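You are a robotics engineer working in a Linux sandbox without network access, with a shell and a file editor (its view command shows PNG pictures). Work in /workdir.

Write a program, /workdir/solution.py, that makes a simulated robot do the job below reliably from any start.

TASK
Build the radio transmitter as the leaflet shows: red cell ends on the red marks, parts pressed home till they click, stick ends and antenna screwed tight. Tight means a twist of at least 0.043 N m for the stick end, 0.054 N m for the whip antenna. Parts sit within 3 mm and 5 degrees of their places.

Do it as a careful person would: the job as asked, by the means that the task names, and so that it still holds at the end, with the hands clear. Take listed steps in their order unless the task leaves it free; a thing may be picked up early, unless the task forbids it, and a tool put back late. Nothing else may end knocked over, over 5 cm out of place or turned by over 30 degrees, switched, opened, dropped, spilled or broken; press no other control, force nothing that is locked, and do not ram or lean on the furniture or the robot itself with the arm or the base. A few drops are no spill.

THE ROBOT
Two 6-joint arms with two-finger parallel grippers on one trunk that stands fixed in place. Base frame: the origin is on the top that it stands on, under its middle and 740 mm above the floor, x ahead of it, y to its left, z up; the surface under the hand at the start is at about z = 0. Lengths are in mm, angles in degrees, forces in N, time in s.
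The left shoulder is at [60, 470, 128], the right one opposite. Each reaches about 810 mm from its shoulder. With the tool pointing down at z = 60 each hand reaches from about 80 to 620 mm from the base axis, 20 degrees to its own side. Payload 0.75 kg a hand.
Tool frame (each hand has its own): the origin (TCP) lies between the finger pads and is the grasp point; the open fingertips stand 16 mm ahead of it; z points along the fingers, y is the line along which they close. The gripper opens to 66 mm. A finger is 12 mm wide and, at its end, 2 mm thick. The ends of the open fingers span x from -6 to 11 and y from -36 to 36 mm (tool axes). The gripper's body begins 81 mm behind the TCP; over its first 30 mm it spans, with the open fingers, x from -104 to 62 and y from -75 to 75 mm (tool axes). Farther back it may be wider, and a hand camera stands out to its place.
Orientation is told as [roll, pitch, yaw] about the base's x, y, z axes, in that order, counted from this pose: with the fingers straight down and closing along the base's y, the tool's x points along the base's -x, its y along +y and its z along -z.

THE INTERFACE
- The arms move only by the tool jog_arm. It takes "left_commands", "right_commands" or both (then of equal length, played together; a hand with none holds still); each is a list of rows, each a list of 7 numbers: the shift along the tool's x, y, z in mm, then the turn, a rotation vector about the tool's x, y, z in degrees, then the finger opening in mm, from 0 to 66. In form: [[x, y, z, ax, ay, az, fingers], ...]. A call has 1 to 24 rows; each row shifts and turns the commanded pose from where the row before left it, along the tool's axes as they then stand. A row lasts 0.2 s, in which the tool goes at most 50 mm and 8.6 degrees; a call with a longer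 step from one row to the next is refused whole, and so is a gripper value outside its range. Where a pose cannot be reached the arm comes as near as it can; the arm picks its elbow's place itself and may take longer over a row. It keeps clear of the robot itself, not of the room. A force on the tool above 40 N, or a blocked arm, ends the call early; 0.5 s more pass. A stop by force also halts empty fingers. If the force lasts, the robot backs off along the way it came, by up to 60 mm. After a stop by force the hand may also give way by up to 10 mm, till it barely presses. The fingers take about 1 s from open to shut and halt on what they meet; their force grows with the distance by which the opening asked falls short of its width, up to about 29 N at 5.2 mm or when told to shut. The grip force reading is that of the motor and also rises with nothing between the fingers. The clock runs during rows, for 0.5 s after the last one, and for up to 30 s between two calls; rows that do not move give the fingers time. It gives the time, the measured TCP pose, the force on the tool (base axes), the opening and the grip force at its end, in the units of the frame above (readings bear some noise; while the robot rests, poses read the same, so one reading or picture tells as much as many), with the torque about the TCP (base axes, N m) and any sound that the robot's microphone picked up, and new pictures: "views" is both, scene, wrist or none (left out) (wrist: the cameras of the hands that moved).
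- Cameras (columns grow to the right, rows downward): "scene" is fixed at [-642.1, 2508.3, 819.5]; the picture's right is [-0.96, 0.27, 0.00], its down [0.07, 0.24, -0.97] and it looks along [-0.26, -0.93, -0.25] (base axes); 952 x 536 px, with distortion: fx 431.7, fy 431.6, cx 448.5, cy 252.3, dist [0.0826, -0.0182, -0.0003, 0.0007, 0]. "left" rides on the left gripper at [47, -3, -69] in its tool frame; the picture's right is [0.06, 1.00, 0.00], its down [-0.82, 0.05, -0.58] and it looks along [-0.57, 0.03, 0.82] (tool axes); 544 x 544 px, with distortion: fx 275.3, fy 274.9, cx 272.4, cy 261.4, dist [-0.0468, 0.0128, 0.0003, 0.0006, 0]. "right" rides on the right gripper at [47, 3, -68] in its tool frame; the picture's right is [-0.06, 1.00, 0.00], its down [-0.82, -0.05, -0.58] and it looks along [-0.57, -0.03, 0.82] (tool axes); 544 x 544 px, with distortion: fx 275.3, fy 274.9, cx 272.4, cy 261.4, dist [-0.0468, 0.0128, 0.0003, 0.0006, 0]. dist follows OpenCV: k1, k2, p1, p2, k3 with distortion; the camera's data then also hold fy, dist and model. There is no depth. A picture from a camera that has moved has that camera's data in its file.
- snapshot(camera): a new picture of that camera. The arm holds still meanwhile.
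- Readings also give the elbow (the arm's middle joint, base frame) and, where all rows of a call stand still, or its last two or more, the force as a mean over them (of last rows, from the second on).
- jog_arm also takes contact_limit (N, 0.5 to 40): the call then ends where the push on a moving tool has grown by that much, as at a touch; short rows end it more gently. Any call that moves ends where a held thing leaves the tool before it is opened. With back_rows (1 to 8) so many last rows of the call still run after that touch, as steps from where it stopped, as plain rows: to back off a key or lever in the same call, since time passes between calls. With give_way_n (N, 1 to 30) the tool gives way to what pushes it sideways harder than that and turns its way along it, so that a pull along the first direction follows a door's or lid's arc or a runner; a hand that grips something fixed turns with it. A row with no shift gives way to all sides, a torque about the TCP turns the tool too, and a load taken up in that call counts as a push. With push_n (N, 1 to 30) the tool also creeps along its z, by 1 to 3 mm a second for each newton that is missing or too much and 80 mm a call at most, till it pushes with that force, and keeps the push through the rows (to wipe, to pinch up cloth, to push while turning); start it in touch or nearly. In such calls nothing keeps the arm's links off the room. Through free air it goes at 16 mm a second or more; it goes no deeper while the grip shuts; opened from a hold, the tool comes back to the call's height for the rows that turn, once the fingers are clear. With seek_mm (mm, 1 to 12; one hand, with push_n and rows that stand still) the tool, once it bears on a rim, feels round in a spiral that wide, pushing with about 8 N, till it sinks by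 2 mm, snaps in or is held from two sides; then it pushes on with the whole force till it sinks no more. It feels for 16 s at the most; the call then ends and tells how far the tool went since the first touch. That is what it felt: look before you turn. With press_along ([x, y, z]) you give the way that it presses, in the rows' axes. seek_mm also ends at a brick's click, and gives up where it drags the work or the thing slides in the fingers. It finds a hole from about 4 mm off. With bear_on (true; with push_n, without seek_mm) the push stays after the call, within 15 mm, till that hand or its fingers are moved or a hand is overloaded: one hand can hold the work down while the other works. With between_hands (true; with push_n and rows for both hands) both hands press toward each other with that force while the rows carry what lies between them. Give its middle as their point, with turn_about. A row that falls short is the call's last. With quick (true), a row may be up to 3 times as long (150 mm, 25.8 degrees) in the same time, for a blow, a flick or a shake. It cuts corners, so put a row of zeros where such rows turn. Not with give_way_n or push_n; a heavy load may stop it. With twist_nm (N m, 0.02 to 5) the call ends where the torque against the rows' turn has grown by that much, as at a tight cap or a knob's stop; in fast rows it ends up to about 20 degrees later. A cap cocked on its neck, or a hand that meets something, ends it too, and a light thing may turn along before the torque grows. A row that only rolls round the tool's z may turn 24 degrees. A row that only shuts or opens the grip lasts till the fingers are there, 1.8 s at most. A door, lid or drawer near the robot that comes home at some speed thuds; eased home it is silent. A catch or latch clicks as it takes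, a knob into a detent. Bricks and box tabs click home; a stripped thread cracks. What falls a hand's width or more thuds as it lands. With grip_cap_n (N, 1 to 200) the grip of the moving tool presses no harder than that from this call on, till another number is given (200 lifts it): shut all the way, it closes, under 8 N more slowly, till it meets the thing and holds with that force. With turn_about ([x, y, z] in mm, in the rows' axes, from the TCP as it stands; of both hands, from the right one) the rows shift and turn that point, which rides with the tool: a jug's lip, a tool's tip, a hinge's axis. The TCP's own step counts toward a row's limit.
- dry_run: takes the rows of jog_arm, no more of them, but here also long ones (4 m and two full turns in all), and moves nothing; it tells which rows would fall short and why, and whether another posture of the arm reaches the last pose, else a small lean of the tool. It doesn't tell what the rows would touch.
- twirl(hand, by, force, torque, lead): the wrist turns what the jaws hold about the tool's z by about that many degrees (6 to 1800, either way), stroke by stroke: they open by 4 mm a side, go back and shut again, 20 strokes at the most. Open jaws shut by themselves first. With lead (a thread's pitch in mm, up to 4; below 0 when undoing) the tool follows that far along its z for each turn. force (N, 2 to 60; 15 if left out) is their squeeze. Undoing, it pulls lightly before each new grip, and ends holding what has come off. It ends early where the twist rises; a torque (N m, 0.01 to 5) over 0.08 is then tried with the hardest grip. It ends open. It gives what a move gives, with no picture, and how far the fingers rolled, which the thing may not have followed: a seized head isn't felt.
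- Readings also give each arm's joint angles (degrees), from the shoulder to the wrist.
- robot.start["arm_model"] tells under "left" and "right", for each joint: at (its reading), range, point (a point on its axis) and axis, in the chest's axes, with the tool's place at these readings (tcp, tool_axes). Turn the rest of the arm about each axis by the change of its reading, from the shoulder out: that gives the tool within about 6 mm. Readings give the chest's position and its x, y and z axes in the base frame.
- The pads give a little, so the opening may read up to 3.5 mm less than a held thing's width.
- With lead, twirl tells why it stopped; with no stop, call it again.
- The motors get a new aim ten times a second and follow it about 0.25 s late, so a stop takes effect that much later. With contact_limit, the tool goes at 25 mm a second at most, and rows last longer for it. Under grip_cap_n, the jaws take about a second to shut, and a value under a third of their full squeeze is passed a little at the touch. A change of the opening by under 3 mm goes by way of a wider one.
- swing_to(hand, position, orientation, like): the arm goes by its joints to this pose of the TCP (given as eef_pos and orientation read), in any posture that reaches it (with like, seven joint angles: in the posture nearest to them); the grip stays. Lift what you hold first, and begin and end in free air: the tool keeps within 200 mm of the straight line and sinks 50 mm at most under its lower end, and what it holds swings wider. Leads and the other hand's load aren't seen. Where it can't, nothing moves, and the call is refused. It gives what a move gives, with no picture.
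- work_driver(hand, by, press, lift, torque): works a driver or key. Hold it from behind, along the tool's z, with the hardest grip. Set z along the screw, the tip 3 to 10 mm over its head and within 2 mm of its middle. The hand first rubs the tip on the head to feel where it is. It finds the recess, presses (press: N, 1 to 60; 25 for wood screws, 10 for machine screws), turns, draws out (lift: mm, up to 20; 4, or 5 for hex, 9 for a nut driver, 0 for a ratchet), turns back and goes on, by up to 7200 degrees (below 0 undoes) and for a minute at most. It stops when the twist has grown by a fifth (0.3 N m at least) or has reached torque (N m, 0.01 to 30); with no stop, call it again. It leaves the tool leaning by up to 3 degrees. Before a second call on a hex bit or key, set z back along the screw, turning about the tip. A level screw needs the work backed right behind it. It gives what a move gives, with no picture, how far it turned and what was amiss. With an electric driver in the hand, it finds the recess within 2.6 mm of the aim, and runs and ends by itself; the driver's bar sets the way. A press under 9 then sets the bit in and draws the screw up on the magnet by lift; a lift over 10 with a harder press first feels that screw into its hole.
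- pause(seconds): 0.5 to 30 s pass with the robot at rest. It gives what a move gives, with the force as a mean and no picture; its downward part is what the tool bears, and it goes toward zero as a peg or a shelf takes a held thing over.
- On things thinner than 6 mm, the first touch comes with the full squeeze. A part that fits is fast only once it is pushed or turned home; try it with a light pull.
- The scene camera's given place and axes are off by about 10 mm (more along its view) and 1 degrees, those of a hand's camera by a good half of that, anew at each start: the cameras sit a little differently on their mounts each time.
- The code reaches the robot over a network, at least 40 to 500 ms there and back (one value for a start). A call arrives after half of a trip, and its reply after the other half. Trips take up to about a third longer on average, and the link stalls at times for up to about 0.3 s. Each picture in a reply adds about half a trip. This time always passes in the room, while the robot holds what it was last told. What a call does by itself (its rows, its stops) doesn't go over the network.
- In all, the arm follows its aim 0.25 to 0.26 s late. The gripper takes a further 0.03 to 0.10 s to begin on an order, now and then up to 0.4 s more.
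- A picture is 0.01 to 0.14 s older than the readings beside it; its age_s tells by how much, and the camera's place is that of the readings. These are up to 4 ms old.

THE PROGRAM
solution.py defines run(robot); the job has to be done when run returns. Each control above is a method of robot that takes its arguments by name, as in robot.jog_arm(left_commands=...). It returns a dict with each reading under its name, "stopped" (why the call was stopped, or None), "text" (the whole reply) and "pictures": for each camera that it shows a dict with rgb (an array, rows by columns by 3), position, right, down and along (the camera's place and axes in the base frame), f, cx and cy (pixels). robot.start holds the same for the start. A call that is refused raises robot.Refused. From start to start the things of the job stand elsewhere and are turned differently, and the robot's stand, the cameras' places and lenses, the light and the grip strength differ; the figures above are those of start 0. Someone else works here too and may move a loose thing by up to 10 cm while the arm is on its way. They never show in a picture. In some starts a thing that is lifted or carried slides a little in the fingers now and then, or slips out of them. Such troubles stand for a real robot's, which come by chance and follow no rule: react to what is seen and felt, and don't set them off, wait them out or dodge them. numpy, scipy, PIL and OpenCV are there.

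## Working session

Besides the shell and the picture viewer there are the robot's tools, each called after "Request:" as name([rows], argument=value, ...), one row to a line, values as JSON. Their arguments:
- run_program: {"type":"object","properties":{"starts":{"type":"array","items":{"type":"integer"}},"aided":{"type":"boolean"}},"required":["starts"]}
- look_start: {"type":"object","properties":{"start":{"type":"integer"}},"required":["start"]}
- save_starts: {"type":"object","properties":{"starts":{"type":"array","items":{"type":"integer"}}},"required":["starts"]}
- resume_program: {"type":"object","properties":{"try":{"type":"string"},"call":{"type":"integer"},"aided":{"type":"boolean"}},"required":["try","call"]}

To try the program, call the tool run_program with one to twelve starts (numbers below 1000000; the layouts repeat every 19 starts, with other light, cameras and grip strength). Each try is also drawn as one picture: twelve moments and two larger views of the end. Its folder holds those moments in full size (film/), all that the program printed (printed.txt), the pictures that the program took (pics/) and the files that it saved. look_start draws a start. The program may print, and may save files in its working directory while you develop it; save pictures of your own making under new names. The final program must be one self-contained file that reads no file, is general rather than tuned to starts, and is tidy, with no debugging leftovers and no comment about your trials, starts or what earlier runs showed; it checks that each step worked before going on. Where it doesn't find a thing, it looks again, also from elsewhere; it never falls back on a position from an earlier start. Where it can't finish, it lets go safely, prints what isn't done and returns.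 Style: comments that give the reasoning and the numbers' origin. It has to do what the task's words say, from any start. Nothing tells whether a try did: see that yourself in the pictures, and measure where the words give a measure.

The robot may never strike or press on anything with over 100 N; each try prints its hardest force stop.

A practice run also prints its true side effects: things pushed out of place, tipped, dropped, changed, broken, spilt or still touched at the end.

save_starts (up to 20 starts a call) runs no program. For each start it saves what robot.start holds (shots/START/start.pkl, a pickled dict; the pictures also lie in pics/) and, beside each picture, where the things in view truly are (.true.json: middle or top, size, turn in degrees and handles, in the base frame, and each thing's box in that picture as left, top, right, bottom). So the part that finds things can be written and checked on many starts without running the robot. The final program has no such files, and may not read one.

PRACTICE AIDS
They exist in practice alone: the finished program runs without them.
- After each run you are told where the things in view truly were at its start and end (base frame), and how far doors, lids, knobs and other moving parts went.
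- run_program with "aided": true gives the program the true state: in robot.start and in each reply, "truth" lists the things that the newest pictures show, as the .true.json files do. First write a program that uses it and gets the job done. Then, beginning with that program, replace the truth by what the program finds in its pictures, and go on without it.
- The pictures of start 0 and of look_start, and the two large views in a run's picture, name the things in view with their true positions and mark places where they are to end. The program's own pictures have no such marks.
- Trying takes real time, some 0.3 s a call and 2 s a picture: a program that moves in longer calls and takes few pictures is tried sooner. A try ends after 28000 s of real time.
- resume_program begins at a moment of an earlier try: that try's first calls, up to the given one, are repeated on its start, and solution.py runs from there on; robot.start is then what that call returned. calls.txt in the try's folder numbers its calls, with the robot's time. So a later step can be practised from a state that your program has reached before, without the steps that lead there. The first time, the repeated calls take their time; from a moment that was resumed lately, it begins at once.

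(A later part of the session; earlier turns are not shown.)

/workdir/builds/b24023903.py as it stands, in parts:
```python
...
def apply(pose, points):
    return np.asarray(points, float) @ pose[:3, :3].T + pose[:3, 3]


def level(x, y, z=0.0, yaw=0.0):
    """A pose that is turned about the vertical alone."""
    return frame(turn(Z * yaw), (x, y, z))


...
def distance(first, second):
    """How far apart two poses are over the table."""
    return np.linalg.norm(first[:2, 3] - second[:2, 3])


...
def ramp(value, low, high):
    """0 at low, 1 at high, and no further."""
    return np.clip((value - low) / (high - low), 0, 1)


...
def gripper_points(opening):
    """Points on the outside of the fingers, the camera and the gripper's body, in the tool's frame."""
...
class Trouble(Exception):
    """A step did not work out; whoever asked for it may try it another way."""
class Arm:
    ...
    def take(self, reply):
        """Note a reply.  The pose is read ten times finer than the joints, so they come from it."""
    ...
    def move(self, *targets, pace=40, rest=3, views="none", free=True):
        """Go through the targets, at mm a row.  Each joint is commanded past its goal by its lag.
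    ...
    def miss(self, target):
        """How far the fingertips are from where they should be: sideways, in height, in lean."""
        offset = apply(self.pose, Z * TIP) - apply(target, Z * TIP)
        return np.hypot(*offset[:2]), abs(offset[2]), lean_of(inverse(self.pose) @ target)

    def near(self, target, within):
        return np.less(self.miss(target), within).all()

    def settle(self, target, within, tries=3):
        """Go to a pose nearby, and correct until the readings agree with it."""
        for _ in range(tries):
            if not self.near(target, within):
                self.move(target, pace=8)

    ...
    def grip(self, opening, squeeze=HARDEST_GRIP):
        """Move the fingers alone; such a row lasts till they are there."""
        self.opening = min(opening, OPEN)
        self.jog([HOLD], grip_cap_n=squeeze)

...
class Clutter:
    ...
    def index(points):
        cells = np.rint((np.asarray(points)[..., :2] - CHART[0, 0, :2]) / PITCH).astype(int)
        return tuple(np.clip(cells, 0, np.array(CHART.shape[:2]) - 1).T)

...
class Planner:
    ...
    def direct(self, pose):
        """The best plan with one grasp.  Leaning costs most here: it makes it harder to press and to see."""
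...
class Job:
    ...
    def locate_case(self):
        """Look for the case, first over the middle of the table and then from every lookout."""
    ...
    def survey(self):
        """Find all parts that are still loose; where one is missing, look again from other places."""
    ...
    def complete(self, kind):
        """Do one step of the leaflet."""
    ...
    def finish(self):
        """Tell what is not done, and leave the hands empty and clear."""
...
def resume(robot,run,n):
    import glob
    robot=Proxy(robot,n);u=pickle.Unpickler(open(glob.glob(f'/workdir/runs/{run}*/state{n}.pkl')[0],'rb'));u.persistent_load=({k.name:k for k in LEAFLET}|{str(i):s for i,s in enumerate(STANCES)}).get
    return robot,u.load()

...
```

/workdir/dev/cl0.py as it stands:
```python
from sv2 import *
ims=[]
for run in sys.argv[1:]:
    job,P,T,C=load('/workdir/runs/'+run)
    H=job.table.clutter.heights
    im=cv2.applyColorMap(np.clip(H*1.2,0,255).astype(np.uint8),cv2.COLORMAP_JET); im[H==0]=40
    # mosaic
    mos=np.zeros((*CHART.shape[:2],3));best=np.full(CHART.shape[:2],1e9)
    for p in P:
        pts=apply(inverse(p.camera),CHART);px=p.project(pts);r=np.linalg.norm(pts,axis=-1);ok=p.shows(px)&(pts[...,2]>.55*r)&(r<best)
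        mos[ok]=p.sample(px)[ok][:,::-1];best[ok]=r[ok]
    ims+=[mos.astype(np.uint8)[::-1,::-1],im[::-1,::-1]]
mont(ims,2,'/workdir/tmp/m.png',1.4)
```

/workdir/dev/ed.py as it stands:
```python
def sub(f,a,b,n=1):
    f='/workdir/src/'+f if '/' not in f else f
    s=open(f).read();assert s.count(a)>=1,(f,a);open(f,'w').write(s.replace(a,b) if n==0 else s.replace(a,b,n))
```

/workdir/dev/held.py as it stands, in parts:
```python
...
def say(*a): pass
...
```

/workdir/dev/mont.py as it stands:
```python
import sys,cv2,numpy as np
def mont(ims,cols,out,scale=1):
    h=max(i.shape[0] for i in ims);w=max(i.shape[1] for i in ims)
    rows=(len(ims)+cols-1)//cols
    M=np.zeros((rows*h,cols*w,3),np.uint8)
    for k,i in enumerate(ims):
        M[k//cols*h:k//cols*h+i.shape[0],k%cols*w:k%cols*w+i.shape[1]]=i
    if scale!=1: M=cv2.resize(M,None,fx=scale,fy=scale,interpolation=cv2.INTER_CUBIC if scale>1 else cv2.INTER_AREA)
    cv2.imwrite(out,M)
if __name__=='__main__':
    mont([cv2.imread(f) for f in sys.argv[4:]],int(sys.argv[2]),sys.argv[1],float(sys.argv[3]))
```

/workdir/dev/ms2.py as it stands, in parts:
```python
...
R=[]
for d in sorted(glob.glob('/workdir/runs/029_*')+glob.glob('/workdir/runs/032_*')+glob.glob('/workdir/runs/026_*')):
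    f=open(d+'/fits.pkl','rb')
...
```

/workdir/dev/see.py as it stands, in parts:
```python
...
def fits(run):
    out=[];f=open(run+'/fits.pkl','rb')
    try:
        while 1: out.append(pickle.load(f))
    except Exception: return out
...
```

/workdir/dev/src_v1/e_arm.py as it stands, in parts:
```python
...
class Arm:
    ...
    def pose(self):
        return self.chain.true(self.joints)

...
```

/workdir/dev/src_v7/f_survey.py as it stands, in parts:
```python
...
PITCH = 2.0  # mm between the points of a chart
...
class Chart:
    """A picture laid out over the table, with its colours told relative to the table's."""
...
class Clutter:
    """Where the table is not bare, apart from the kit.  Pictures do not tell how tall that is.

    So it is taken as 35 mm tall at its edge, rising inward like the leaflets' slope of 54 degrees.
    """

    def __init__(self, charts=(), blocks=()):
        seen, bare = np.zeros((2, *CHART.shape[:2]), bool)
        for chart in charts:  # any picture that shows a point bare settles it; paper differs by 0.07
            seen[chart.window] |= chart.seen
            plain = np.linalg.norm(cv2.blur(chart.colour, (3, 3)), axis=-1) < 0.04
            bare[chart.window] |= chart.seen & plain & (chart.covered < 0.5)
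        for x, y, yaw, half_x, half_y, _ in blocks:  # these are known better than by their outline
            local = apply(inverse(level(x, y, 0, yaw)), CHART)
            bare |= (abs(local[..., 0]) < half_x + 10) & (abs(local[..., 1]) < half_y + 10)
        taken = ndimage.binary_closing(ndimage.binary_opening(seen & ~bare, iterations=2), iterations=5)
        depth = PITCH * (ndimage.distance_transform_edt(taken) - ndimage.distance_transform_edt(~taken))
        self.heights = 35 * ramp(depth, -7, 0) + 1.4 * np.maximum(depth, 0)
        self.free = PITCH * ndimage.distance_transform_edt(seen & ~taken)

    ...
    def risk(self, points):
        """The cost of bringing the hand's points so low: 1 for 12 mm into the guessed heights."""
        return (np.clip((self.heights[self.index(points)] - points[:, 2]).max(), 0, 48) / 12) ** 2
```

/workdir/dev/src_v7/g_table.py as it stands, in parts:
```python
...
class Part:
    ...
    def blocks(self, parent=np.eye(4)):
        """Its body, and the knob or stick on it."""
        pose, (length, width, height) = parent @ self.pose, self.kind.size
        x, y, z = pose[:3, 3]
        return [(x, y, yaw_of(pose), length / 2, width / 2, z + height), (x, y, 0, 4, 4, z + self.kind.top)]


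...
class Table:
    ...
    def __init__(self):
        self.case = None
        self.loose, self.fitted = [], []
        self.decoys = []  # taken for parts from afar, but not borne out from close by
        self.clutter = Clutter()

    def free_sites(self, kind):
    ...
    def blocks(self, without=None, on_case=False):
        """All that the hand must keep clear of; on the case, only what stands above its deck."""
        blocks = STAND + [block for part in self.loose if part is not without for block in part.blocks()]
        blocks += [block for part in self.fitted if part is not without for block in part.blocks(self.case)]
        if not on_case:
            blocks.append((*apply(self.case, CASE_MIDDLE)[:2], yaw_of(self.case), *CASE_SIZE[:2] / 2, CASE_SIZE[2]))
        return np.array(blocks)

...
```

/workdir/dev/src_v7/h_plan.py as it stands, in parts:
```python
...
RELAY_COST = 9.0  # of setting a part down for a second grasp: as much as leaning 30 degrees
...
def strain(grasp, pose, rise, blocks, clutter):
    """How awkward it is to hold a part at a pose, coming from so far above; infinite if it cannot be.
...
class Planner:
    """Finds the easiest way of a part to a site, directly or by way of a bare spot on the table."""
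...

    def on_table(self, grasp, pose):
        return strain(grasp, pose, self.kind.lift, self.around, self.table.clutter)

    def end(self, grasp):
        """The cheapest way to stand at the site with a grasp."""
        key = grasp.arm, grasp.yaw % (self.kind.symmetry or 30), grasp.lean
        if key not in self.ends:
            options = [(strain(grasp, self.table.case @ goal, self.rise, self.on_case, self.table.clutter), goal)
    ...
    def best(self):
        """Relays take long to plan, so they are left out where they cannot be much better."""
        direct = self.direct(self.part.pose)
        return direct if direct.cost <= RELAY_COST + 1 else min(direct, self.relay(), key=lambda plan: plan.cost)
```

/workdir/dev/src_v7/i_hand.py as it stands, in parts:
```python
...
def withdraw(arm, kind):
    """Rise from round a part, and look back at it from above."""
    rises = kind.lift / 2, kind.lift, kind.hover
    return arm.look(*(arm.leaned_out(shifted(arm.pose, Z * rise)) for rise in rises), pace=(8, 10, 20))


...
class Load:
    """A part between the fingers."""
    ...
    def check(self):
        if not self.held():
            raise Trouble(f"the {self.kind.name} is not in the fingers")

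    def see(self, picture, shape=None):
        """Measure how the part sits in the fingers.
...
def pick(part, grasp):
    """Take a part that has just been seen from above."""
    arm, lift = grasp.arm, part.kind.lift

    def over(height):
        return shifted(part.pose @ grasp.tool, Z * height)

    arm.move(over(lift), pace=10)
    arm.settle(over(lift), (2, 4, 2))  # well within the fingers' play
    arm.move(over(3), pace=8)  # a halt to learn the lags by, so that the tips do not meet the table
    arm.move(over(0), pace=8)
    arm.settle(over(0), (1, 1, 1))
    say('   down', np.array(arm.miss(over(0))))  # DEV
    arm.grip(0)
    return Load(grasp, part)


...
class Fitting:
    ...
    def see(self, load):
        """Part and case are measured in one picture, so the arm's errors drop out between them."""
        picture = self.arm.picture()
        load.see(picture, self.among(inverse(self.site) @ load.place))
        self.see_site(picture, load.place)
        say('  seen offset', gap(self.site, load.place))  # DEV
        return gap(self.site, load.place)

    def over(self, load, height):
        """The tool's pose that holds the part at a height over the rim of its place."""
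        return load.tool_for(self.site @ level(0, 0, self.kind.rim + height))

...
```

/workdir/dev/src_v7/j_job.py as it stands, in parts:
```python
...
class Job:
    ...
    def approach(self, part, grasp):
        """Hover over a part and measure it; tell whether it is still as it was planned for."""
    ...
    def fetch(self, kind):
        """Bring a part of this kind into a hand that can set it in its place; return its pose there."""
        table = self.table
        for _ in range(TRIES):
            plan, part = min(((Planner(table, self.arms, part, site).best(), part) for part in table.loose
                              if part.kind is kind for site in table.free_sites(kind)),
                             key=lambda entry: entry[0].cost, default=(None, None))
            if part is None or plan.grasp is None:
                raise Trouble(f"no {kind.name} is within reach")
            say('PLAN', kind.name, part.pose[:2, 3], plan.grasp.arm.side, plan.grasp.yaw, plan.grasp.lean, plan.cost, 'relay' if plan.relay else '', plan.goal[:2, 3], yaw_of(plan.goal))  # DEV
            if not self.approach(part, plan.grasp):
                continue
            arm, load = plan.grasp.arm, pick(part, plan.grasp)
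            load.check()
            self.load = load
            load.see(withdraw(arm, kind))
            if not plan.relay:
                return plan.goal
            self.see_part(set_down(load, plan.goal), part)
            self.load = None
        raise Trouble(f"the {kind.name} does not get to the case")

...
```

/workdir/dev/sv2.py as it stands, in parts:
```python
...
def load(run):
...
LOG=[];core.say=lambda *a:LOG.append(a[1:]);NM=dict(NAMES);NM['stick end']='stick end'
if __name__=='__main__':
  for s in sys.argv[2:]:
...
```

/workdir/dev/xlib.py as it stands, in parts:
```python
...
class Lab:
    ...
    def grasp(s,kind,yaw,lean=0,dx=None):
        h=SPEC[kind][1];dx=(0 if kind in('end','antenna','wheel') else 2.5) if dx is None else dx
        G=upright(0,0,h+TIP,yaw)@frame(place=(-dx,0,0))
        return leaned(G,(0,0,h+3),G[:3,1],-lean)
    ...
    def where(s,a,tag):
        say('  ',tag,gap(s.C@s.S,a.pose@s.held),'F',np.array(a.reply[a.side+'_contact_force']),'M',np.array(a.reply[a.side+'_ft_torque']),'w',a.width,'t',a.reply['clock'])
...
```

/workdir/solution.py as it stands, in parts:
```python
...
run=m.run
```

```bash
cd /workdir && grep -E "^\[(35[5-9]|36[0-9]|37[0-2]) " runs/029_start114/log.txt | cut -c1-190; echo; grep -E "^\[(35[7-9]|36[0-8]) " runs/029_start113/log.txt | cut -c1-190; cd dev; python - <<'P'
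from held import *
import pickle
for d,ns in (('029_start114',range(361,367)),('029_start113',range(359,365)),('026_start59',range(509,513))):
    f=open('/workdir/runs/'+d+'/fits.pkl','rb')
    try:
        while 1:
            e=pickle.load(f)
            if e[1]=='move' and e[0] in ns: m=e[3];print(d,e[0],np.array(m['miss']),m['before'],m['joints']-m['goal'],m['learnt'][:,1:3].ravel(),m['opening'])
    except Exception as ex: pass
P
```

```text
[355 1626s] STATE saved
[355 1626s] PLAN stick end [402.19 -71.2 ] right 90 0 0.07  [56. 16.] 90.00
[357 1637s]    part 0.88 27.38 [-1.38  0.49 -0.01 -0.    0.01  0.  ]
[361 1643s]    down [0.86 0.79 0.2 ]
[363 1649s]    held 0.87 19.15 change [-0.08  0.39  0.42 -0.97 -0.15 -0.01] vs ideal [-0.08 -0.79 -0.36 -0.97 -0.15 -0.01] w 12.20 
[364 1655s]    held 0.93 20.48 change [ 0.01  0.03 -0.05  0.15 -0.01  0.  ] vs ideal [-0.07 -0.76 -0.41 -0.82 -0.16 -0.01] w 12.20 
[364 1656s]    case 0.83 395.74 [ 0.85  0.79  0.24  0.04 -0.19 -0.03]
[364 1656s]   seen offset [-0.68  1.42 98.06  1.53 -0.68  0.07]
[365 1661s]    held 0.67 14.77 change [ 0.02 -0.06  0.13 -0.08  0.    0.  ] vs ideal [-0.06 -0.84 -0.23 -1.04 -0.15 -0.01] w 12.20 
[365 1662s]    case 0.70 326.94 [ 0.22 -0.25 -0.02 -0.11 -0.28  0.15]
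[365 1662s]   seen offset [-0.06  0.98 66.89  0.03  0.09 -0.16]
[366 1666s]    held 0.93 20.65 change [ 0.03 -0.12  0.25 -0.07  0.    0.  ] vs ideal [-0.05 -0.9  -0.11 -1.04 -0.15 -0.01] w 12.20 
[366 1667s]    case 0.70 348.24 [-1.09  0.08  0.15 -0.08  0.03 -0.02]
[366 1667s]   seen offset [ 0.27 -1.29 65.88 -0.7   0.12  0.25]
[367 1671s]    held 0.79 17.38 change [ 0.03 -0.04  0.12  0.03  0.    0.  ] vs ideal [-0.05 -0.82 -0.24 -0.94 -0.15 -0.01] w 12.20 
[367 1671s]    case 0.67 327.47 [ 0.2  -0.13  0.18 -0.08  0.04 -0.08]
[367 1671s]   seen offset [-0.3  -0.36 67.48 -0.39  0.22 -0.07]
[368 1676s]    sink to 63.50 [-0.25  0.55 62.31 -0.09  0.11 -0.05] aim [ 0.1  -0.22] F [1.6 4.1 7.4]
[369 1680s]    held 0.93 20.64 change [ 0.02 -0.3   0.38 -0.4   0.    0.  ] vs ideal [-0.06 -1.08  0.02 -1.37 -0.15 -0.01] w 12.20 
[369 1680s]    case 0.67 329.67 [ 0.09 -0.08  0.3  -0.1   0.    0.05]
[369 1680s]   seen offset [-0.22  0.58 62.16 -0.05  0.1  -0.1 ]
[369 1680s]   ENTERED stick end 0 62.18
[372 1688s] STATE saved

[359 1803s]    down [1.27 1.18 0.13]
[361 1810s]    held 0.91 19.71 change [ 0.07  0.25  0.04 -0.68  0.42  0.  ] vs ideal [ 0.61  1.18  1.3  -0.68  0.42  0.  ] w 12.70 
[362 1817s]    held 0.86 18.73 change [-0.02  0.01 -0.01  0.22 -0.13  0.  ] vs ideal [ 0.59  1.19  1.28 -0.46  0.29  0.01] w 12.70 
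[362 1817s]    case 0.86 668.13 [ 0.06  0.48 -0.31 -0.09  0.07  0.07]
[362 1817s]   seen offset [ 1.69  2.29 96.81  0.66 -0.66  0.13]
[363 1823s]    held 0.70 15.48 change [-0.09 -0.2   0.61 -0.61  0.36 -0.  ] vs ideal [ 0.52  0.99  1.91 -1.29  0.78  0.  ] w 12.70 
[363 1823s]    case 0.83 515.13 [ 0.02 -0.03 -0.27 -0.09  0.22  0.  ]
[363 1823s]   seen offset [ 0.35 -1.1  67.84 -0.1   0.17  0.16]
[364 1827s]    held 0.73 16.03 change [-0.07 -0.09  0.35  0.38 -0.22  0.  ] vs ideal [ 0.54  1.1   1.65 -0.29  0.2   0.01] w 12.70 
[364 1828s]    case 0.82 507.98 [ 0.13 -0.45 -0.42 -0.13  0.17 -0.04]
[364 1828s]   seen offset [ 0.15 -0.77 66.8  -0.03  0.19  0.18]
[365 1832s]    sink to 63.50 [ 0.02  1.04 63.64  0.08 -0.21  0.19] aim [-0.01 -0.42] F [1.4 1.3 1.9]
[366 1836s]    sink to 60.80 [ 0.57  0.68 62.87  0.2  -0.38 -0.05] aim [-0.23 -0.69] F [ 1.7  2.9 11.9]
[367 1841s]    held 0.90 19.84 change [-0.23 -0.39  0.78 -0.87  0.51 -0.  ] vs ideal [ 0.39  0.8   2.08 -1.55  0.93  0.  ] w 12.70 
[367 1841s]    case 0.81 487.83 [-0.02  0.42 -0.01 -0.12  0.19  0.04]
[367 1841s]   seen offset [ 0.83  0.96 62.44  0.22 -0.37 -0.09]
[367 1841s]   ENTERED stick end 0 62.51
029_start114 361 [0.86 0.79 0.2 ] [ 49.03  40.37  68.79   0.67  72.86 -40.31] [ 0.08  0.24 -0.58 -0.03  0.55  0.39] [-0.12  0.32 -0.11  0.5 ] 24.0
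029_start114 363 [1.01 2.46 0.22] [ 49.26  40.62  68.04   0.88  73.77 -39.73] [ 0.06  0.35 -0.15  0.07  0.    0.13] [-0.12  0.73 -0.11  0.76] 0
029_start114 364 [ 0.79 14.51  1.52] [ 49.31  38.52  64.43   0.96  79.68 -39.6 ] [ 0.02 -1.58  0.11  0.06 -0.05 -0.07] [-0.37  0.84 -0.27  0.83] 0
029_start114 365 [0.9  3.83 0.25] [ 58.3   40.27  49.6    1.42  90.07 -29.75] [-0.03  0.49 -0.16  0.14 -0.16 -0.03] [0.19 0.79 0.09 0.75] 0
029_start114 366 [0.62 4.25 0.4 ] [ 58.22  42.6   51.33   1.41  87.84 -29.79] [-0.    0.4   0.06 -0.12 -0.1  -0.23] [-0.03  0.86 -0.25  0.87] 0
029_start113 359 [1.27 1.18 0.13] [ 46.5   47.15  55.96  -5.28  78.76 -14.46] [ 0.05 -0.15  0.52 -0.08 -0.27  0.06] [-0.1   0.21 -0.11  0.  ] 24.0
029_start113 361 [0.51 1.68 0.12] [ 46.65  47.19  56.61  -5.16  78.44 -14.29] [-0.02  0.02  0.28  0.07 -0.21 -0.23] [-0.03 -0.03 -0.   -0.37] 0
029_start113 362 [ 2.21 12.53  1.04] [ 46.65  45.23  52.83  -5.1   84.28 -14.52] [ 0.01 -0.46 -1.53  0.25  0.97 -0.19] [-0.02 -0.11 -0.01 -0.25] 0
029_start113 363 [0.99 2.47 0.18] [ 60.24  45.97  40.48  -4.51  94.01 -31.59] [-0.06  0.08  0.32 -0.19 -0.28 -0.12] [0.3  0.25 0.2  0.31] 0
029_start113 364 [0.5  3.4  0.21] [ 60.16  46.12  45.68  -4.91  89.68 -31.71] [-0.1   0.25  0.14  0.14 -0.22 -0.25] [0.26 0.1  0.14 0.09] 0
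026_start59 509 [2.75 0.2  0.26] [32.32 25.36 76.46  1.73 68.62  5.27] [-0.16  1.04 -1.95 -0.12  1.09 -0.01] [-0.25  0.3  -0.15  0.15] 0
026_start59 510 [1.7  3.11 0.38] [56.87 50.18 36.69  2.57 85.1   1.49] [ 0.04  0.47 -1.47 -0.09  0.72 -0.18] [-0.61  0.86 -0.71  0.51] 0
026_start59 511 [ 4.63 10.75  1.11] [57.07 54.35 30.62  2.57 86.71  1.46] [-0.02  0.85 -3.6   0.3   1.71  0.23] [-0.82  1.42 -1.04  0.87] 0
026_start59 512 [4.17 4.31 0.96] [57.06 54.48 29.08  2.86 87.17  1.94] [ 0.01  0.43 -1.57  0.21  0.19  0.02] [-1.38  1.5  -1.4   1.43] 0
```

```bash
cd /workdir/dev && python - <<'P'
from ed import sub
sub('f_survey.py','''    So it is taken as 35 mm tall at its edge, rising inward like the leaflets' slope of 54 degrees.
    """''','''    So it is taken as 35 mm tall at its edge, rising inward like the leaflets' slope of 54 degrees.
    What covers 40 by 100 mm may be a leaflet's easel, which rises all the way back between upright sides.
    """''')
sub('f_survey.py','''        self.heights = 35 * ramp(depth, -7, 0) + 1.4 * np.maximum(depth, 0)
''','''        easels = ndimage.binary_dilation(ndimage.binary_opening(taken, np.ones((20, 50))), np.ones((1, 5)))
        back = PITCH * np.logical_or.accumulate(easels).cumsum(0)  # along x, as they face the robot
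        self.heights = 35 * ramp(depth, -7, 0) + 1.4 * np.maximum(depth, back)
''')
sub('f_survey.py',"max(), 0, 48) / 12) ** 2","max(), 0, 96) / 12) ** 2")
sub('i_hand.py','''    arm.move(over(lift), pace=10)
    arm.settle(over(lift), (2, 4, 2))  # well within the fingers' play
    arm.move(over(3), pace=8)  # a halt to learn the lags by, so that the tips do not meet the table
    arm.move(over(0), pace=8)
    arm.settle(over(0), (1, 1, 1))
    say('   down', np.array(arm.miss(over(0))))  # DEV
    arm.grip(0)
    return Load(grasp, part)
''','''    def descend(height):
        arm.move(over(height), pace=8)
        if not arm.near(over(height), (8, 8, 3)):  # in free air it comes within 5 mm and 1 degree
            raise Trouble(f"something keeps the hand from the {part.kind.name}")

    descend(lift)
    arm.settle(over(lift), (2, 4, 2))  # well within the fingers' play
    descend(3)  # a halt to learn the lags by, so that the tips do not meet the table
    descend(0)
    arm.settle(over(0), (1, 1, 1))
    say('   down', np.array(arm.miss(over(0))))  # DEV
    arm.grip(0)
    load = Load(grasp, part)
    load.check()
    return load
''')
sub('g_table.py','''        self.clutter = Clutter()
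''','''        self.mishaps = []  # poses of the tool with which a part could not be taken
        self.clutter = Clutter()
''')
sub('h_plan.py','''    def on_table(self, grasp, pose):
        return strain(grasp, pose, self.kind.lift, self.around, self.table.clutter)
''','''    def on_table(self, grasp, pose):
        """The strain, and more for each grasp that has failed there at an angle like this one's."""
        tool = pose @ grasp.tool
        angles = [np.linalg.norm(gap(tool, other)[3:]) for other in self.table.mishaps if distance(tool, other) < 30]
        warning = sum(2 * RELAY_COST * ramp(angle, 45, 0) for angle in angles)
        return strain(grasp, pose, self.kind.lift, self.around, self.table.clutter) + warning
''')
sub('j_job.py','''            if not self.approach(part, plan.grasp):
                continue
            arm, load = plan.grasp.arm, pick(part, plan.grasp)
            load.check()
            self.load = load
            load.see(withdraw(arm, kind))
''','''            try:
                if not self.approach(part, plan.grasp):
                    continue
                self.load = load = pick(part, plan.grasp)
            except Trouble:
                table.mishaps.append(part.pose @ plan.grasp.tool)
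                raise
            load.see(withdraw(load.arm, kind))
''')
P
python cl0.py 032_start210 >/dev/null; cat held.py | head -30
cat > ez.py <<'P'
# plans for a wheel beside the easel, with the old and new height maps, against a true easel
from sv2 import *
job,P,T,C=load('/workdir/runs/032_start210');tb=job.table;tb.mishaps=[];old=tb.clutter
charts=[Chart(p) for p in P];new=Clutter(charts,tb.blocks());old=copy(old)
def true_pen(tool,w):
    pts=apply(tool,gripper_points(w));h=np.where((pts[:,1]>-188)&(pts[:,1]<235),np.maximum(pts[:,0]-546,0)*1.38,0);return (np.where(h>0,h-pts[:,2],-99)).max()
part=[p for p in tb.loose if p.kind is WHEEL][1]
for x,y in ((614,-205),(590,-205),(640,-205),(614,-225),(650,-240),(583,-255),(525,-100),(525,100),(600,255),(560,255)):
    part.pose=level(x,y);o=[]
    for cl in old,new:
        tb.clutter=cl;pl=Planner(tb,job.arms,part,(42,59)).best();g=pl.grasp
        o.append('none' if g is None else '%s %d %d cost %.1f %s pen %.0f'%(g.arm.side,g.yaw,g.lean,pl.cost,'relay'*pl.relay,true_pen(part.pose@g.tool,27)))
    print(x,y,*o,sep=' | ')
H=new.heights;im=cv2.applyColorMap(np.clip(H*.8,0,255).astype(np.uint8),cv2.COLORMAP_JET); im[H==0]=40;cv2.imwrite('/workdir/tmp/m.png',im[::-1,::-1])
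P
python ez.py
```

```text
# offline replay of the held-part measurements against the truth
from see import *
import os
TN={v:k for k,v in NAMES.items()};TN['stick end']='stick end'
def state(run,n=None):
    fs=sorted(glob.glob(run+'/state*.pkl'),key=lambda f:int(f.split('state')[-1][:-4]))
    if n is not None: fs=[f for f in fs if int(f.split('state')[-1][:-4])<=n] or fs[:1]
    u=pickle.Unpickler(open(fs[-1],'rb'));u.persistent_load=({k.name:k for k in LEAFLET}|{str(i):s for i,s in enumerate(STANCES)}).get
    sys.modules['prog'].the_proxy=lambda:DUMMY
    return u.load()
class DUMMY: Refused=KeyError
import core
def say(*a): pass
def keep(*a): pass
core.say=say;core.keep=keep
def seqs(run):
    C={c[0]:c for c in calls(run)};F=fits(run);job=state(run,0);arms={a.side:a for a in job.arms};out=[];cur=None
    for f in F:
        if f[1]=='pick': cur=None
        if f[1]=='held':
            if cur is None: cur=[];out.append(cur)
            case=[g for g in F if g[0]==f[0] and g[1]=='case']
            cur.append(dict(n=f[0],side=f[2],kind=KINDS[f[3]],fit=f[4],reply=C[f[0]][3],case=case[0] if case else None,arm=arms[f[2]]))
    return out
def versus(d,T):
    """T: part in camera frame. returns own tilt, true tilt, error relative to the case (x,y,z)"""
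    arm=d['arm'];cam=arm.pose@arm.chain.mount();W=cam@T;k=d['kind'];tr=d['reply']['truth']
    mid=apply(W,Z*k.top/2);c=[t for t in tr if t['name']==TN[k.name]]
    if not c: return lean_of(W),np.nan,np.full(3,np.nan)
    t=min(c,key=lambda t:np.linalg.norm(t['centre']-mid));ct=[t for t in tr if 'case' in t['name']]
614 | -205 | right 60 -20 cost 4.0  pen 96 | right 60 -30 cost 23.8  pen 16
590 | -205 | right 60 -10 cost 1.3  pen 91 | right 60 -30 cost 10.1  pen -17
640 | -205 | right 60 -20 cost 4.9  pen 132 | right 60 -30 cost 56.4  pen 52
614 | -225 | right 0 -10 cost 1.5  pen 94 | right 30 -30 cost 9.7  pen -18
650 | -240 | right 30 -20 cost 4.0  pen 68 | right 30 -30 cost 25.7  pen 21
583 | -255 | right 0 0 cost 0.2  pen 93 | right 330 -10 cost 2.5  pen -10
525 | -100 | right 0 -10 cost 1.2  pen -29 | right 0 -10 cost 1.3  pen -29
525 | 100 | left 210 10 cost 3.4  pen -35 | left 210 10 cost 3.4  pen -35
600 | 255 | left 270 -10 cost 2.3  pen 69 | left 300 -30 cost 18.9  pen -3
560 | 255 | left 300 -10 cost 1.0  pen 50 | left 120 20 cost 7.1  pen -36
```

```bash
cd /workdir/dev && cat > ez2.py <<'P'
from sv2 import *
from multiprocessing import Pool
def one(run):
    job,P,T,C=load(run);tb=job.table;tb.mishaps=[];old=tb.clutter
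    new=Clutter([Chart(p) for p in P],tb.blocks());out=[]
    for part in tb.loose:
        for site in part.kind.sites[:1] if part.pose[0,3]<480 and abs(part.pose[1,3])<280 and False else part.kind.sites:
            o=[]
            for cl in old,new:
                tb.clutter=cl;pl=Planner(tb,job.arms,part,site).direct(part.pose);g=pl.grasp
                o.append(('none',np.inf) if g is None else ('%s %d %d'%(g.arm.side,g.yaw,g.lean),round(pl.cost,1)))
            if o[0][0]!=o[1][0] or abs(o[0][1]-o[1][1])>2: out.append('%s %s %s %s'%(part.kind.name,part.pose[:2,3].round(),site,o))
    H=new.heights;im=cv2.applyColorMap(np.clip(H*.8,0,255).astype(np.uint8),cv2.COLORMAP_JET); im[H==0]=40
    for p in tb.loose: cv2.circle(im,tuple(int(v) for v in Clutter.index(p.pose[:3,3])[::-1]),5,(255,255,255),-1)
    return run[-8:],out,im[::-1,::-1]
if __name__=='__main__':
    R=Pool(2).map(one,sorted(glob.glob('/workdir/runs/029_*')+glob.glob('/workdir/runs/026_start5*')+glob.glob('/workdir/runs/026_start6[0-4]')),1)
    for r,o,_ in R: print(r,*o,sep='\n    ')
    mont([r[2] for r in R],4,'/workdir/tmp/m.png',.7)
P
time python ez2.py
```

```text
_start58
    wheel [ 585. -254.] (-42, 59) [('right 30 -10', np.float64(1.8)), ('right 30 -20', np.float64(4.0))]
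    wheel [ 585. -254.] (42, 59) [('right 0 0', np.float64(0.3)), ('right 240 0', np.float64(2.0))]
_start59
    screen [474. 328.] (0, 12) [('left 0 0', np.float64(0.0)), ('left 90 0', np.float64(0.0))]
    button [ 460. -132.] (78, 59) [('right 0 0', np.float64(0.0)), ('right 270 0', np.float64(0.2))]
_start60
_start61
_start62
    screen [481. 210.] (0, 12) [('left 90 0', np.float64(0.1)), ('left 0 0', np.float64(0.3))]
    wheel [ 643. -200.] (-42, 59) [('right 30 -20', np.float64(5.0)), ('right 60 -30', np.float64(11.3))]
    wheel [ 643. -200.] (42, 59) [('right 30 -20', np.float64(4.3)), ('right 60 -30', np.float64(11.3))]
    button [494. -67.] (-78, 59) [('right 0 -30', np.float64(10.2)), ('right 0 -30', np.float64(16.1))]
_start63
start103
    cell [ 567. -269.] (40, -42) [('right 180 0', np.float64(0.0)), ('right 0 0', np.float64(1.5))]
start104
    wheel [ 584. -301.] (-42, 59) [('right 30 -10', np.float64(1.9)), ('right 120 -10', np.float64(3.5))]
    wheel [ 584. -301.] (42, 59) [('right 30 0', np.float64(0.0)), ('right 150 0', np.float64(0.7))]
start105
start106
start107
start108
    wheel [ 536. -370.] (-42, 59) [('right 0 -10', np.float64(1.6)), ('right 120 10', np.float64(3.1))]
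    wheel [ 536. -370.] (42, 59) [('right 0 0', np.float64(0.0)), ('right 120 10', np.float64(1.3))]
start109
    stick end [ 628. -157.] (56, 16) [('right 30 -20', np.float64(4.6)), ('right 60 -30', np.float64(9.0))]
start110
start111
    gimbal [455. -81.] (-56, 16) [('right 270 0', np.float64(0.1)), ('right 180 0', np.float64(0.2))]
    gimbal [455. -81.] (56, 16) [('right 270 0', np.float64(0.2)), ('right 180 0', np.float64(0.2))]
start112
    stick end [ 503. -194.] (56, 16) [('right 300 0', np.float64(0.1)), ('right 270 0', np.float64(0.4))]
start113
start114
    gimbal [495. 282.] (-56, 16) [('left 0 0', np.float64(0.0)), ('left 270 0', np.float64(0.0))]
    gimbal [495. 282.] (56, 16) [('left 0 0', np.float64(0.2)), ('left 270 0', np.float64(0.2))]
real	0m24.289s
user	0m44.442s
sys	0m1.149s
```

View /workdir/tmp/m.png

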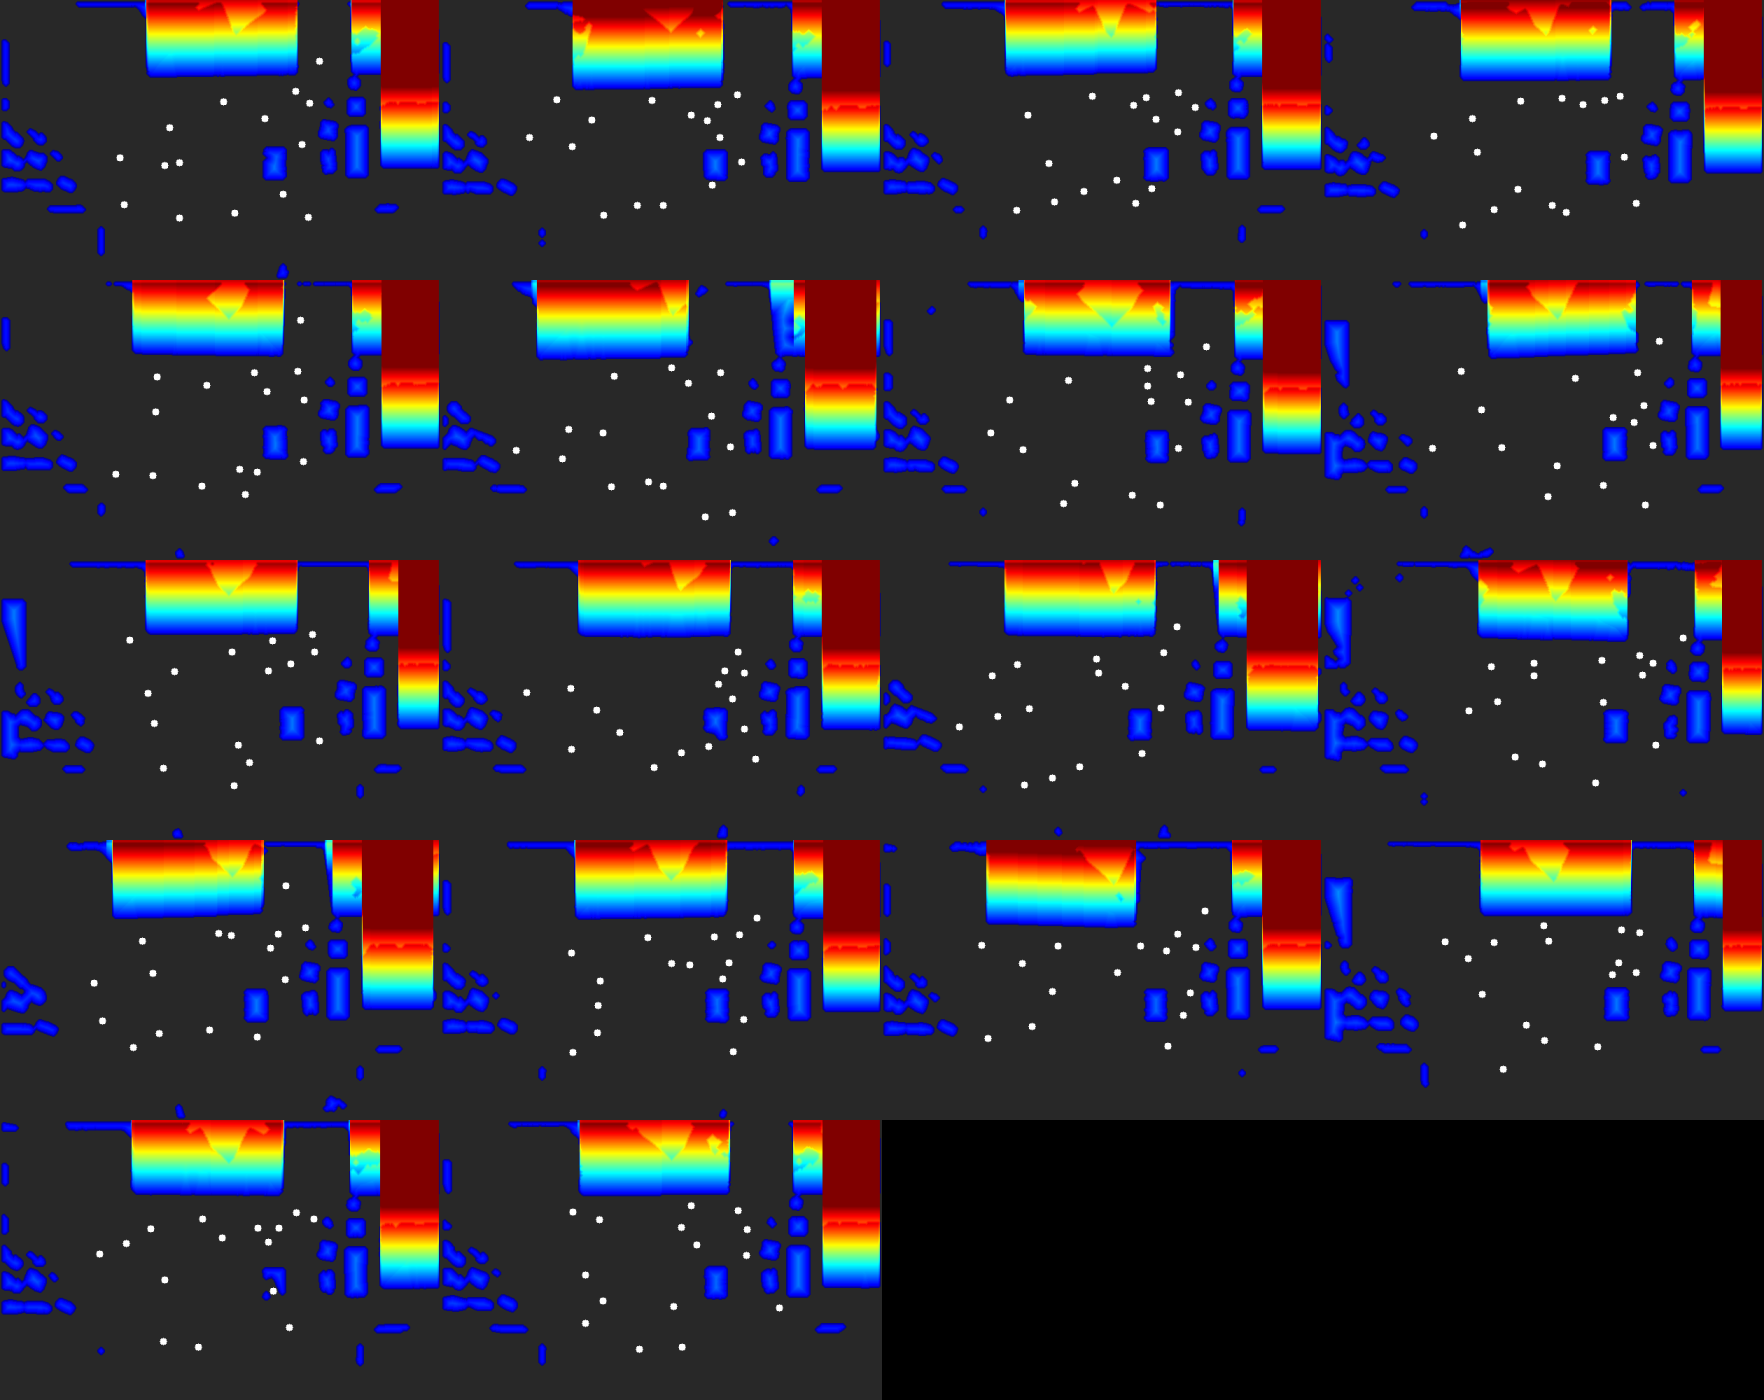

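```bash
cd /workdir/dev && python - <<'P'
from ed import sub
sub('f_survey.py','''        back = PITCH * np.logical_or.accumulate(easels).cumsum(0)  # along x, as they face the robot
''','''        # They face the robot, so they rise along x; small gaps in them are paper of the table's hue.
        back = PITCH * np.logical_or.accumulate(easels).cumsum(0) * (depth > -20)
''')
P
python ez.py; sed -n 105,120p ../runs/031_start210/calls.txt
cat > res2.py <<'P'
import traceback
def run(robot):
    start=robot.start
    robot,job=resume(robot,RUN,CALL)
    job.table.mishaps=[]
    for a in job.arms: a.take(start);a.aim=None
    try:
        job.locate_case();job.survey()
        for k in KINDS_: job.complete(LEAFLET[k])
        job.finish()
    except Exception: say(traceback.format_exc());raise
    say('END')
P
cd /workdir; bash dev/build.sh dev/res2.py "RUN,CALL,KINDS_='032',119,[2]"
```

```text
614 | -205 | right 60 -20 cost 4.0  pen 96 | right 60 -30 cost 23.8  pen 16
590 | -205 | right 60 -10 cost 1.3  pen 91 | right 60 -30 cost 10.1  pen -17
640 | -205 | right 60 -20 cost 4.9  pen 132 | right 60 -30 cost 56.4  pen 52
614 | -225 | right 0 -10 cost 1.5  pen 94 | right 30 -30 cost 9.7  pen -18
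650 | -240 | right 30 -20 cost 4.0  pen 68 | right 30 -30 cost 25.7  pen 21
583 | -255 | right 0 0 cost 0.2  pen 93 | right 330 -10 cost 2.5  pen -10
525 | -100 | right 0 -10 cost 1.2  pen -29 | right 0 -10 cost 1.3  pen -29
525 | 100 | left 210 10 cost 3.4  pen -35 | left 210 10 cost 3.4  pen -35
600 | 255 | left 270 -10 cost 2.3  pen 69 | left 300 -30 cost 18.9  pen -3
560 | 255 | left 300 -10 cost 1.0  pen 50 | left 120 20 cost 7.1  pen -36
105 293.6 s jog_arm
106 296.1 s jog_arm
107 299.6 s jog_arm
108 302.0 s jog_arm
109 304.4 s jog_arm
110 306.3 s jog_arm
111 307.4 s jog_arm
112 309.8 s jog_arm
113 311.1 s jog_arm
114 312.7 s jog_arm
115 315.9 s jog_arm
116 319.8 s jog_arm
117 321.9 s jog_arm
118 325.0 s jog_arm
119 328.7 s jog_arm
120 333.1 s jog_arm
```

Request:
resume_program(try="031_start210", call=119, aided=true)

```text
start 210: the program ran to its end; ended at 436 s after 39 calls; force stops 0; side effects: none; picture: runs/033_start210/film.png
truly, at the start (base frame, mm): transmitter case middle [314.0, 13.0, 20.0], turned -95.0 degrees; stick gimbal middle [389.0, 174.0, 23.0], turned -20.0 degrees; stick gimbal middle [303.0, 315.0, 23.0], turned 132.0 degrees; screen module middle [132.0, 146.0, 11.0], turned -17.0 degrees; gimbal bezel middle [144.0, -10.0, 8.0], turned 113.0 degrees; button module middle [414.0, -98.0, 14.0], turned -67.0 degrees; trim wheel middle [282.0, 188.0, 8.0], turned -152.0 degrees; round cell middle [198.0, -149.0, 9.0], turned 113.0 degrees; gimbal bezel middle [172.0, 303.0, 8.0], turned 30.0 degrees; stick end middle [289.0, 145.0, 8.0], turned -175.0 degrees; button module middle [456.0, -229.0, 14.0], turned 45.0 degrees; trim wheel middle [575.0, -258.0, 8.0], turned -1.0 degrees; round cell middle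 [340.0, -203.0, 9.0], turned 25.0 degrees; battery cover middle [463.0, 18.0, 11.0], turned 67.0 degrees; whip antenna middle [490.0, -190.0, 48.0], turned -90.0 degrees; flight controller middle [380.0, -280.0, 4.0], turned -102.0 degrees
truly, at the end (base frame, mm): transmitter case middle [312.0, 9.0, 20.0], turned -95.0 degrees; stick gimbal middle [389.0, 174.0, 23.0], turned -20.0 degrees; stick gimbal middle [303.0, 315.0, 23.0], turned 132.0 degrees; screen module middle [318.0, 8.0, 31.0], turned -95.0 degrees; gimbal bezel middle [144.0, -10.0, 8.0], turned 113.0 degrees; stick end middle [129.0, -220.0, 8.0], turned -38.0 degrees; button module middle [372.0, 82.0, 34.0], turned -95.0 degrees; trim wheel middle [368.0, 46.0, 38.0], turned -157.0 degrees; round cell middle [198.0, -149.0, 9.0], turned 113.0 degrees; gimbal bezel middle [172.0, 303.0, 8.0], turned 30.0 degrees; stick end middle [289.0, 145.0, 8.0], turned -175.0 degrees; button module middle [357.0, -74.0, 33.0], turned 85.0 degrees; round cell middle [340.0, -203.0, 9.0], turned 25.0 degrees; battery cover middle [463.0, 18.0, 11.0], turned 67.0 degrees; whip antenna middle [490.0, -190.0, 48.0], turned -90.0 degrees; propeller tube middle [297.0, 475.0, 43.0], turned -90.0 degrees
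Not done: cell not fitted, cell not fitted, cover not fitted, gimbal not fitted, gimbal not fitted, bezel not fitted, bezel not fitted, stick end not fitted, stick end not fitted, antenna not fitted.
```

```bash
cd /workdir; cut -c1-200 runs/033_start210/log.txt | grep -v spare; cd runs/033_start210; python /workdir/dev/mont.py /workdir/tmp/m.png 3 1 $(ls p0*_*.png | tail -6)
```

```text
[121 4s]    find case 0.80 279.39
[137 62s] SURVEY 11 11 cover 468,18,67 0.97; bezel 150,-11,23 0.71; bezel 176,303,120 0.69; gimbal 393,174,70 0.95; gimbal 307,316,42 0.82; cell 205,-149,113 0.83; cell 348,-203,24 0.73; antenna 497,-
[137 62s] STATE saved
[137 63s] PLAN wheel [ 615.79 -205.56] right 60 -30 25.68  [42. 59.] 90.00
[138 71s]    part 0.82 38.56 [-1.02  2.54  0.21  0.01 -0.01 -0.  ]
[141 75s]    down [0.62 0.08 0.34]
[143 80s]    held 0.90 26.62 change [ 0.08  0.19  0.5   1.07 -0.66  0.01] vs ideal [ 0.03  0.09  0.85  1.07 -0.66  0.01] w 15.80 
[144 85s]    held 0.96 28.26 change [-0.06 -0.17 -0.01 -0.24  0.13  0.  ] vs ideal [-0.03 -0.08  0.83  0.83 -0.53  0.01] w 15.80 
[144 85s]    case 0.82 371.02 [ 0.01 -0.09  0.08  0.08 -0.02  0.11]
[144 85s]   seen offset [-0.27  0.5  58.01  0.09  0.25 -0.31]
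[145 89s]    held 0.98 28.82 change [ 0.01 -0.   -0.13 -0.21  0.12 -0.  ] vs ideal [ 0.04  0.09  0.71  0.87 -0.54  0.01] w 15.80 
[145 89s]    case 0.80 320.78 [-0.12 -0.22  0.26  0.1   0.02  0.01]
[145 89s]   seen offset [-0.9  -0.48 44.79 -0.02  0.03  0.16]
[146 92s]    held 0.98 28.81 change [ 0.02  0.   -0.13 -0.24  0.14 -0.  ] vs ideal [ 0.05  0.1   0.71  0.83 -0.52  0.01] w 15.80 
[146 92s]    case 0.79 315.63 [-0.03 -0.1   0.38  0.09  0.03 -0.04]
[146 92s]   seen offset [ 0.71  0.63 43.7   0.05  0.1  -0.24]
[147 95s]    held 0.98 28.82 change [ 0.01 -0.02 -0.12 -0.27  0.16 -0.  ] vs ideal [ 0.04  0.08  0.72  0.81 -0.5   0.01] w 15.80 
[147 95s]    case 0.79 311.52 [ 0.25  0.14  0.01  0.08 -0.02  0.03]
[147 95s]   seen offset [-0.02 -0.53 43.42 -0.12 -0.01  0.13]
[148 98s]    sink to 37.50 [-0.51  0.14 39.17  0.12 -0.03  0.12] aim [ 0.2  -0.06] F [0.3 0.6 0.9]
[149 100s]    sink to 34.17 [ 0.59 -0.15 36.36  0.14 -0.21 -0.22] aim [-0.03  0.  ] F [0.4 1.5 1.6]
[150 103s]    sink to 31.36 [ 0.26  0.25 32.66  0.23  0.13 -0.05] aim [-0.14 -0.1 ] F [ 0.1 -0.1  1.2]
[151 106s]    sink to 29.50 [ 0.66  0.26 31.93  0.18 -0.13 -0.06] aim [-0.4 -0.2] F [1.2 1.3 3.7]
[152 109s]    * jog_arm None ['heard: snap']
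[152 109s]    held 0.94 28.48 change [ 0.09  0.16 -0.21 -0.06  0.05 -0.  ] vs ideal [ 0.13  0.25  0.64  1.02 -0.62  0.01] w 15.80 
[152 109s]    case 0.77 254.56 [ 0.2  -0.15  0.12  0.05  0.08 -0.14]
[152 109s]   seen offset [ 0.49  0.51 30.61 -0.04 -0.16  0.05]
[152 109s]   ENTERED wheel 0 30.64
[158 119s] END
```

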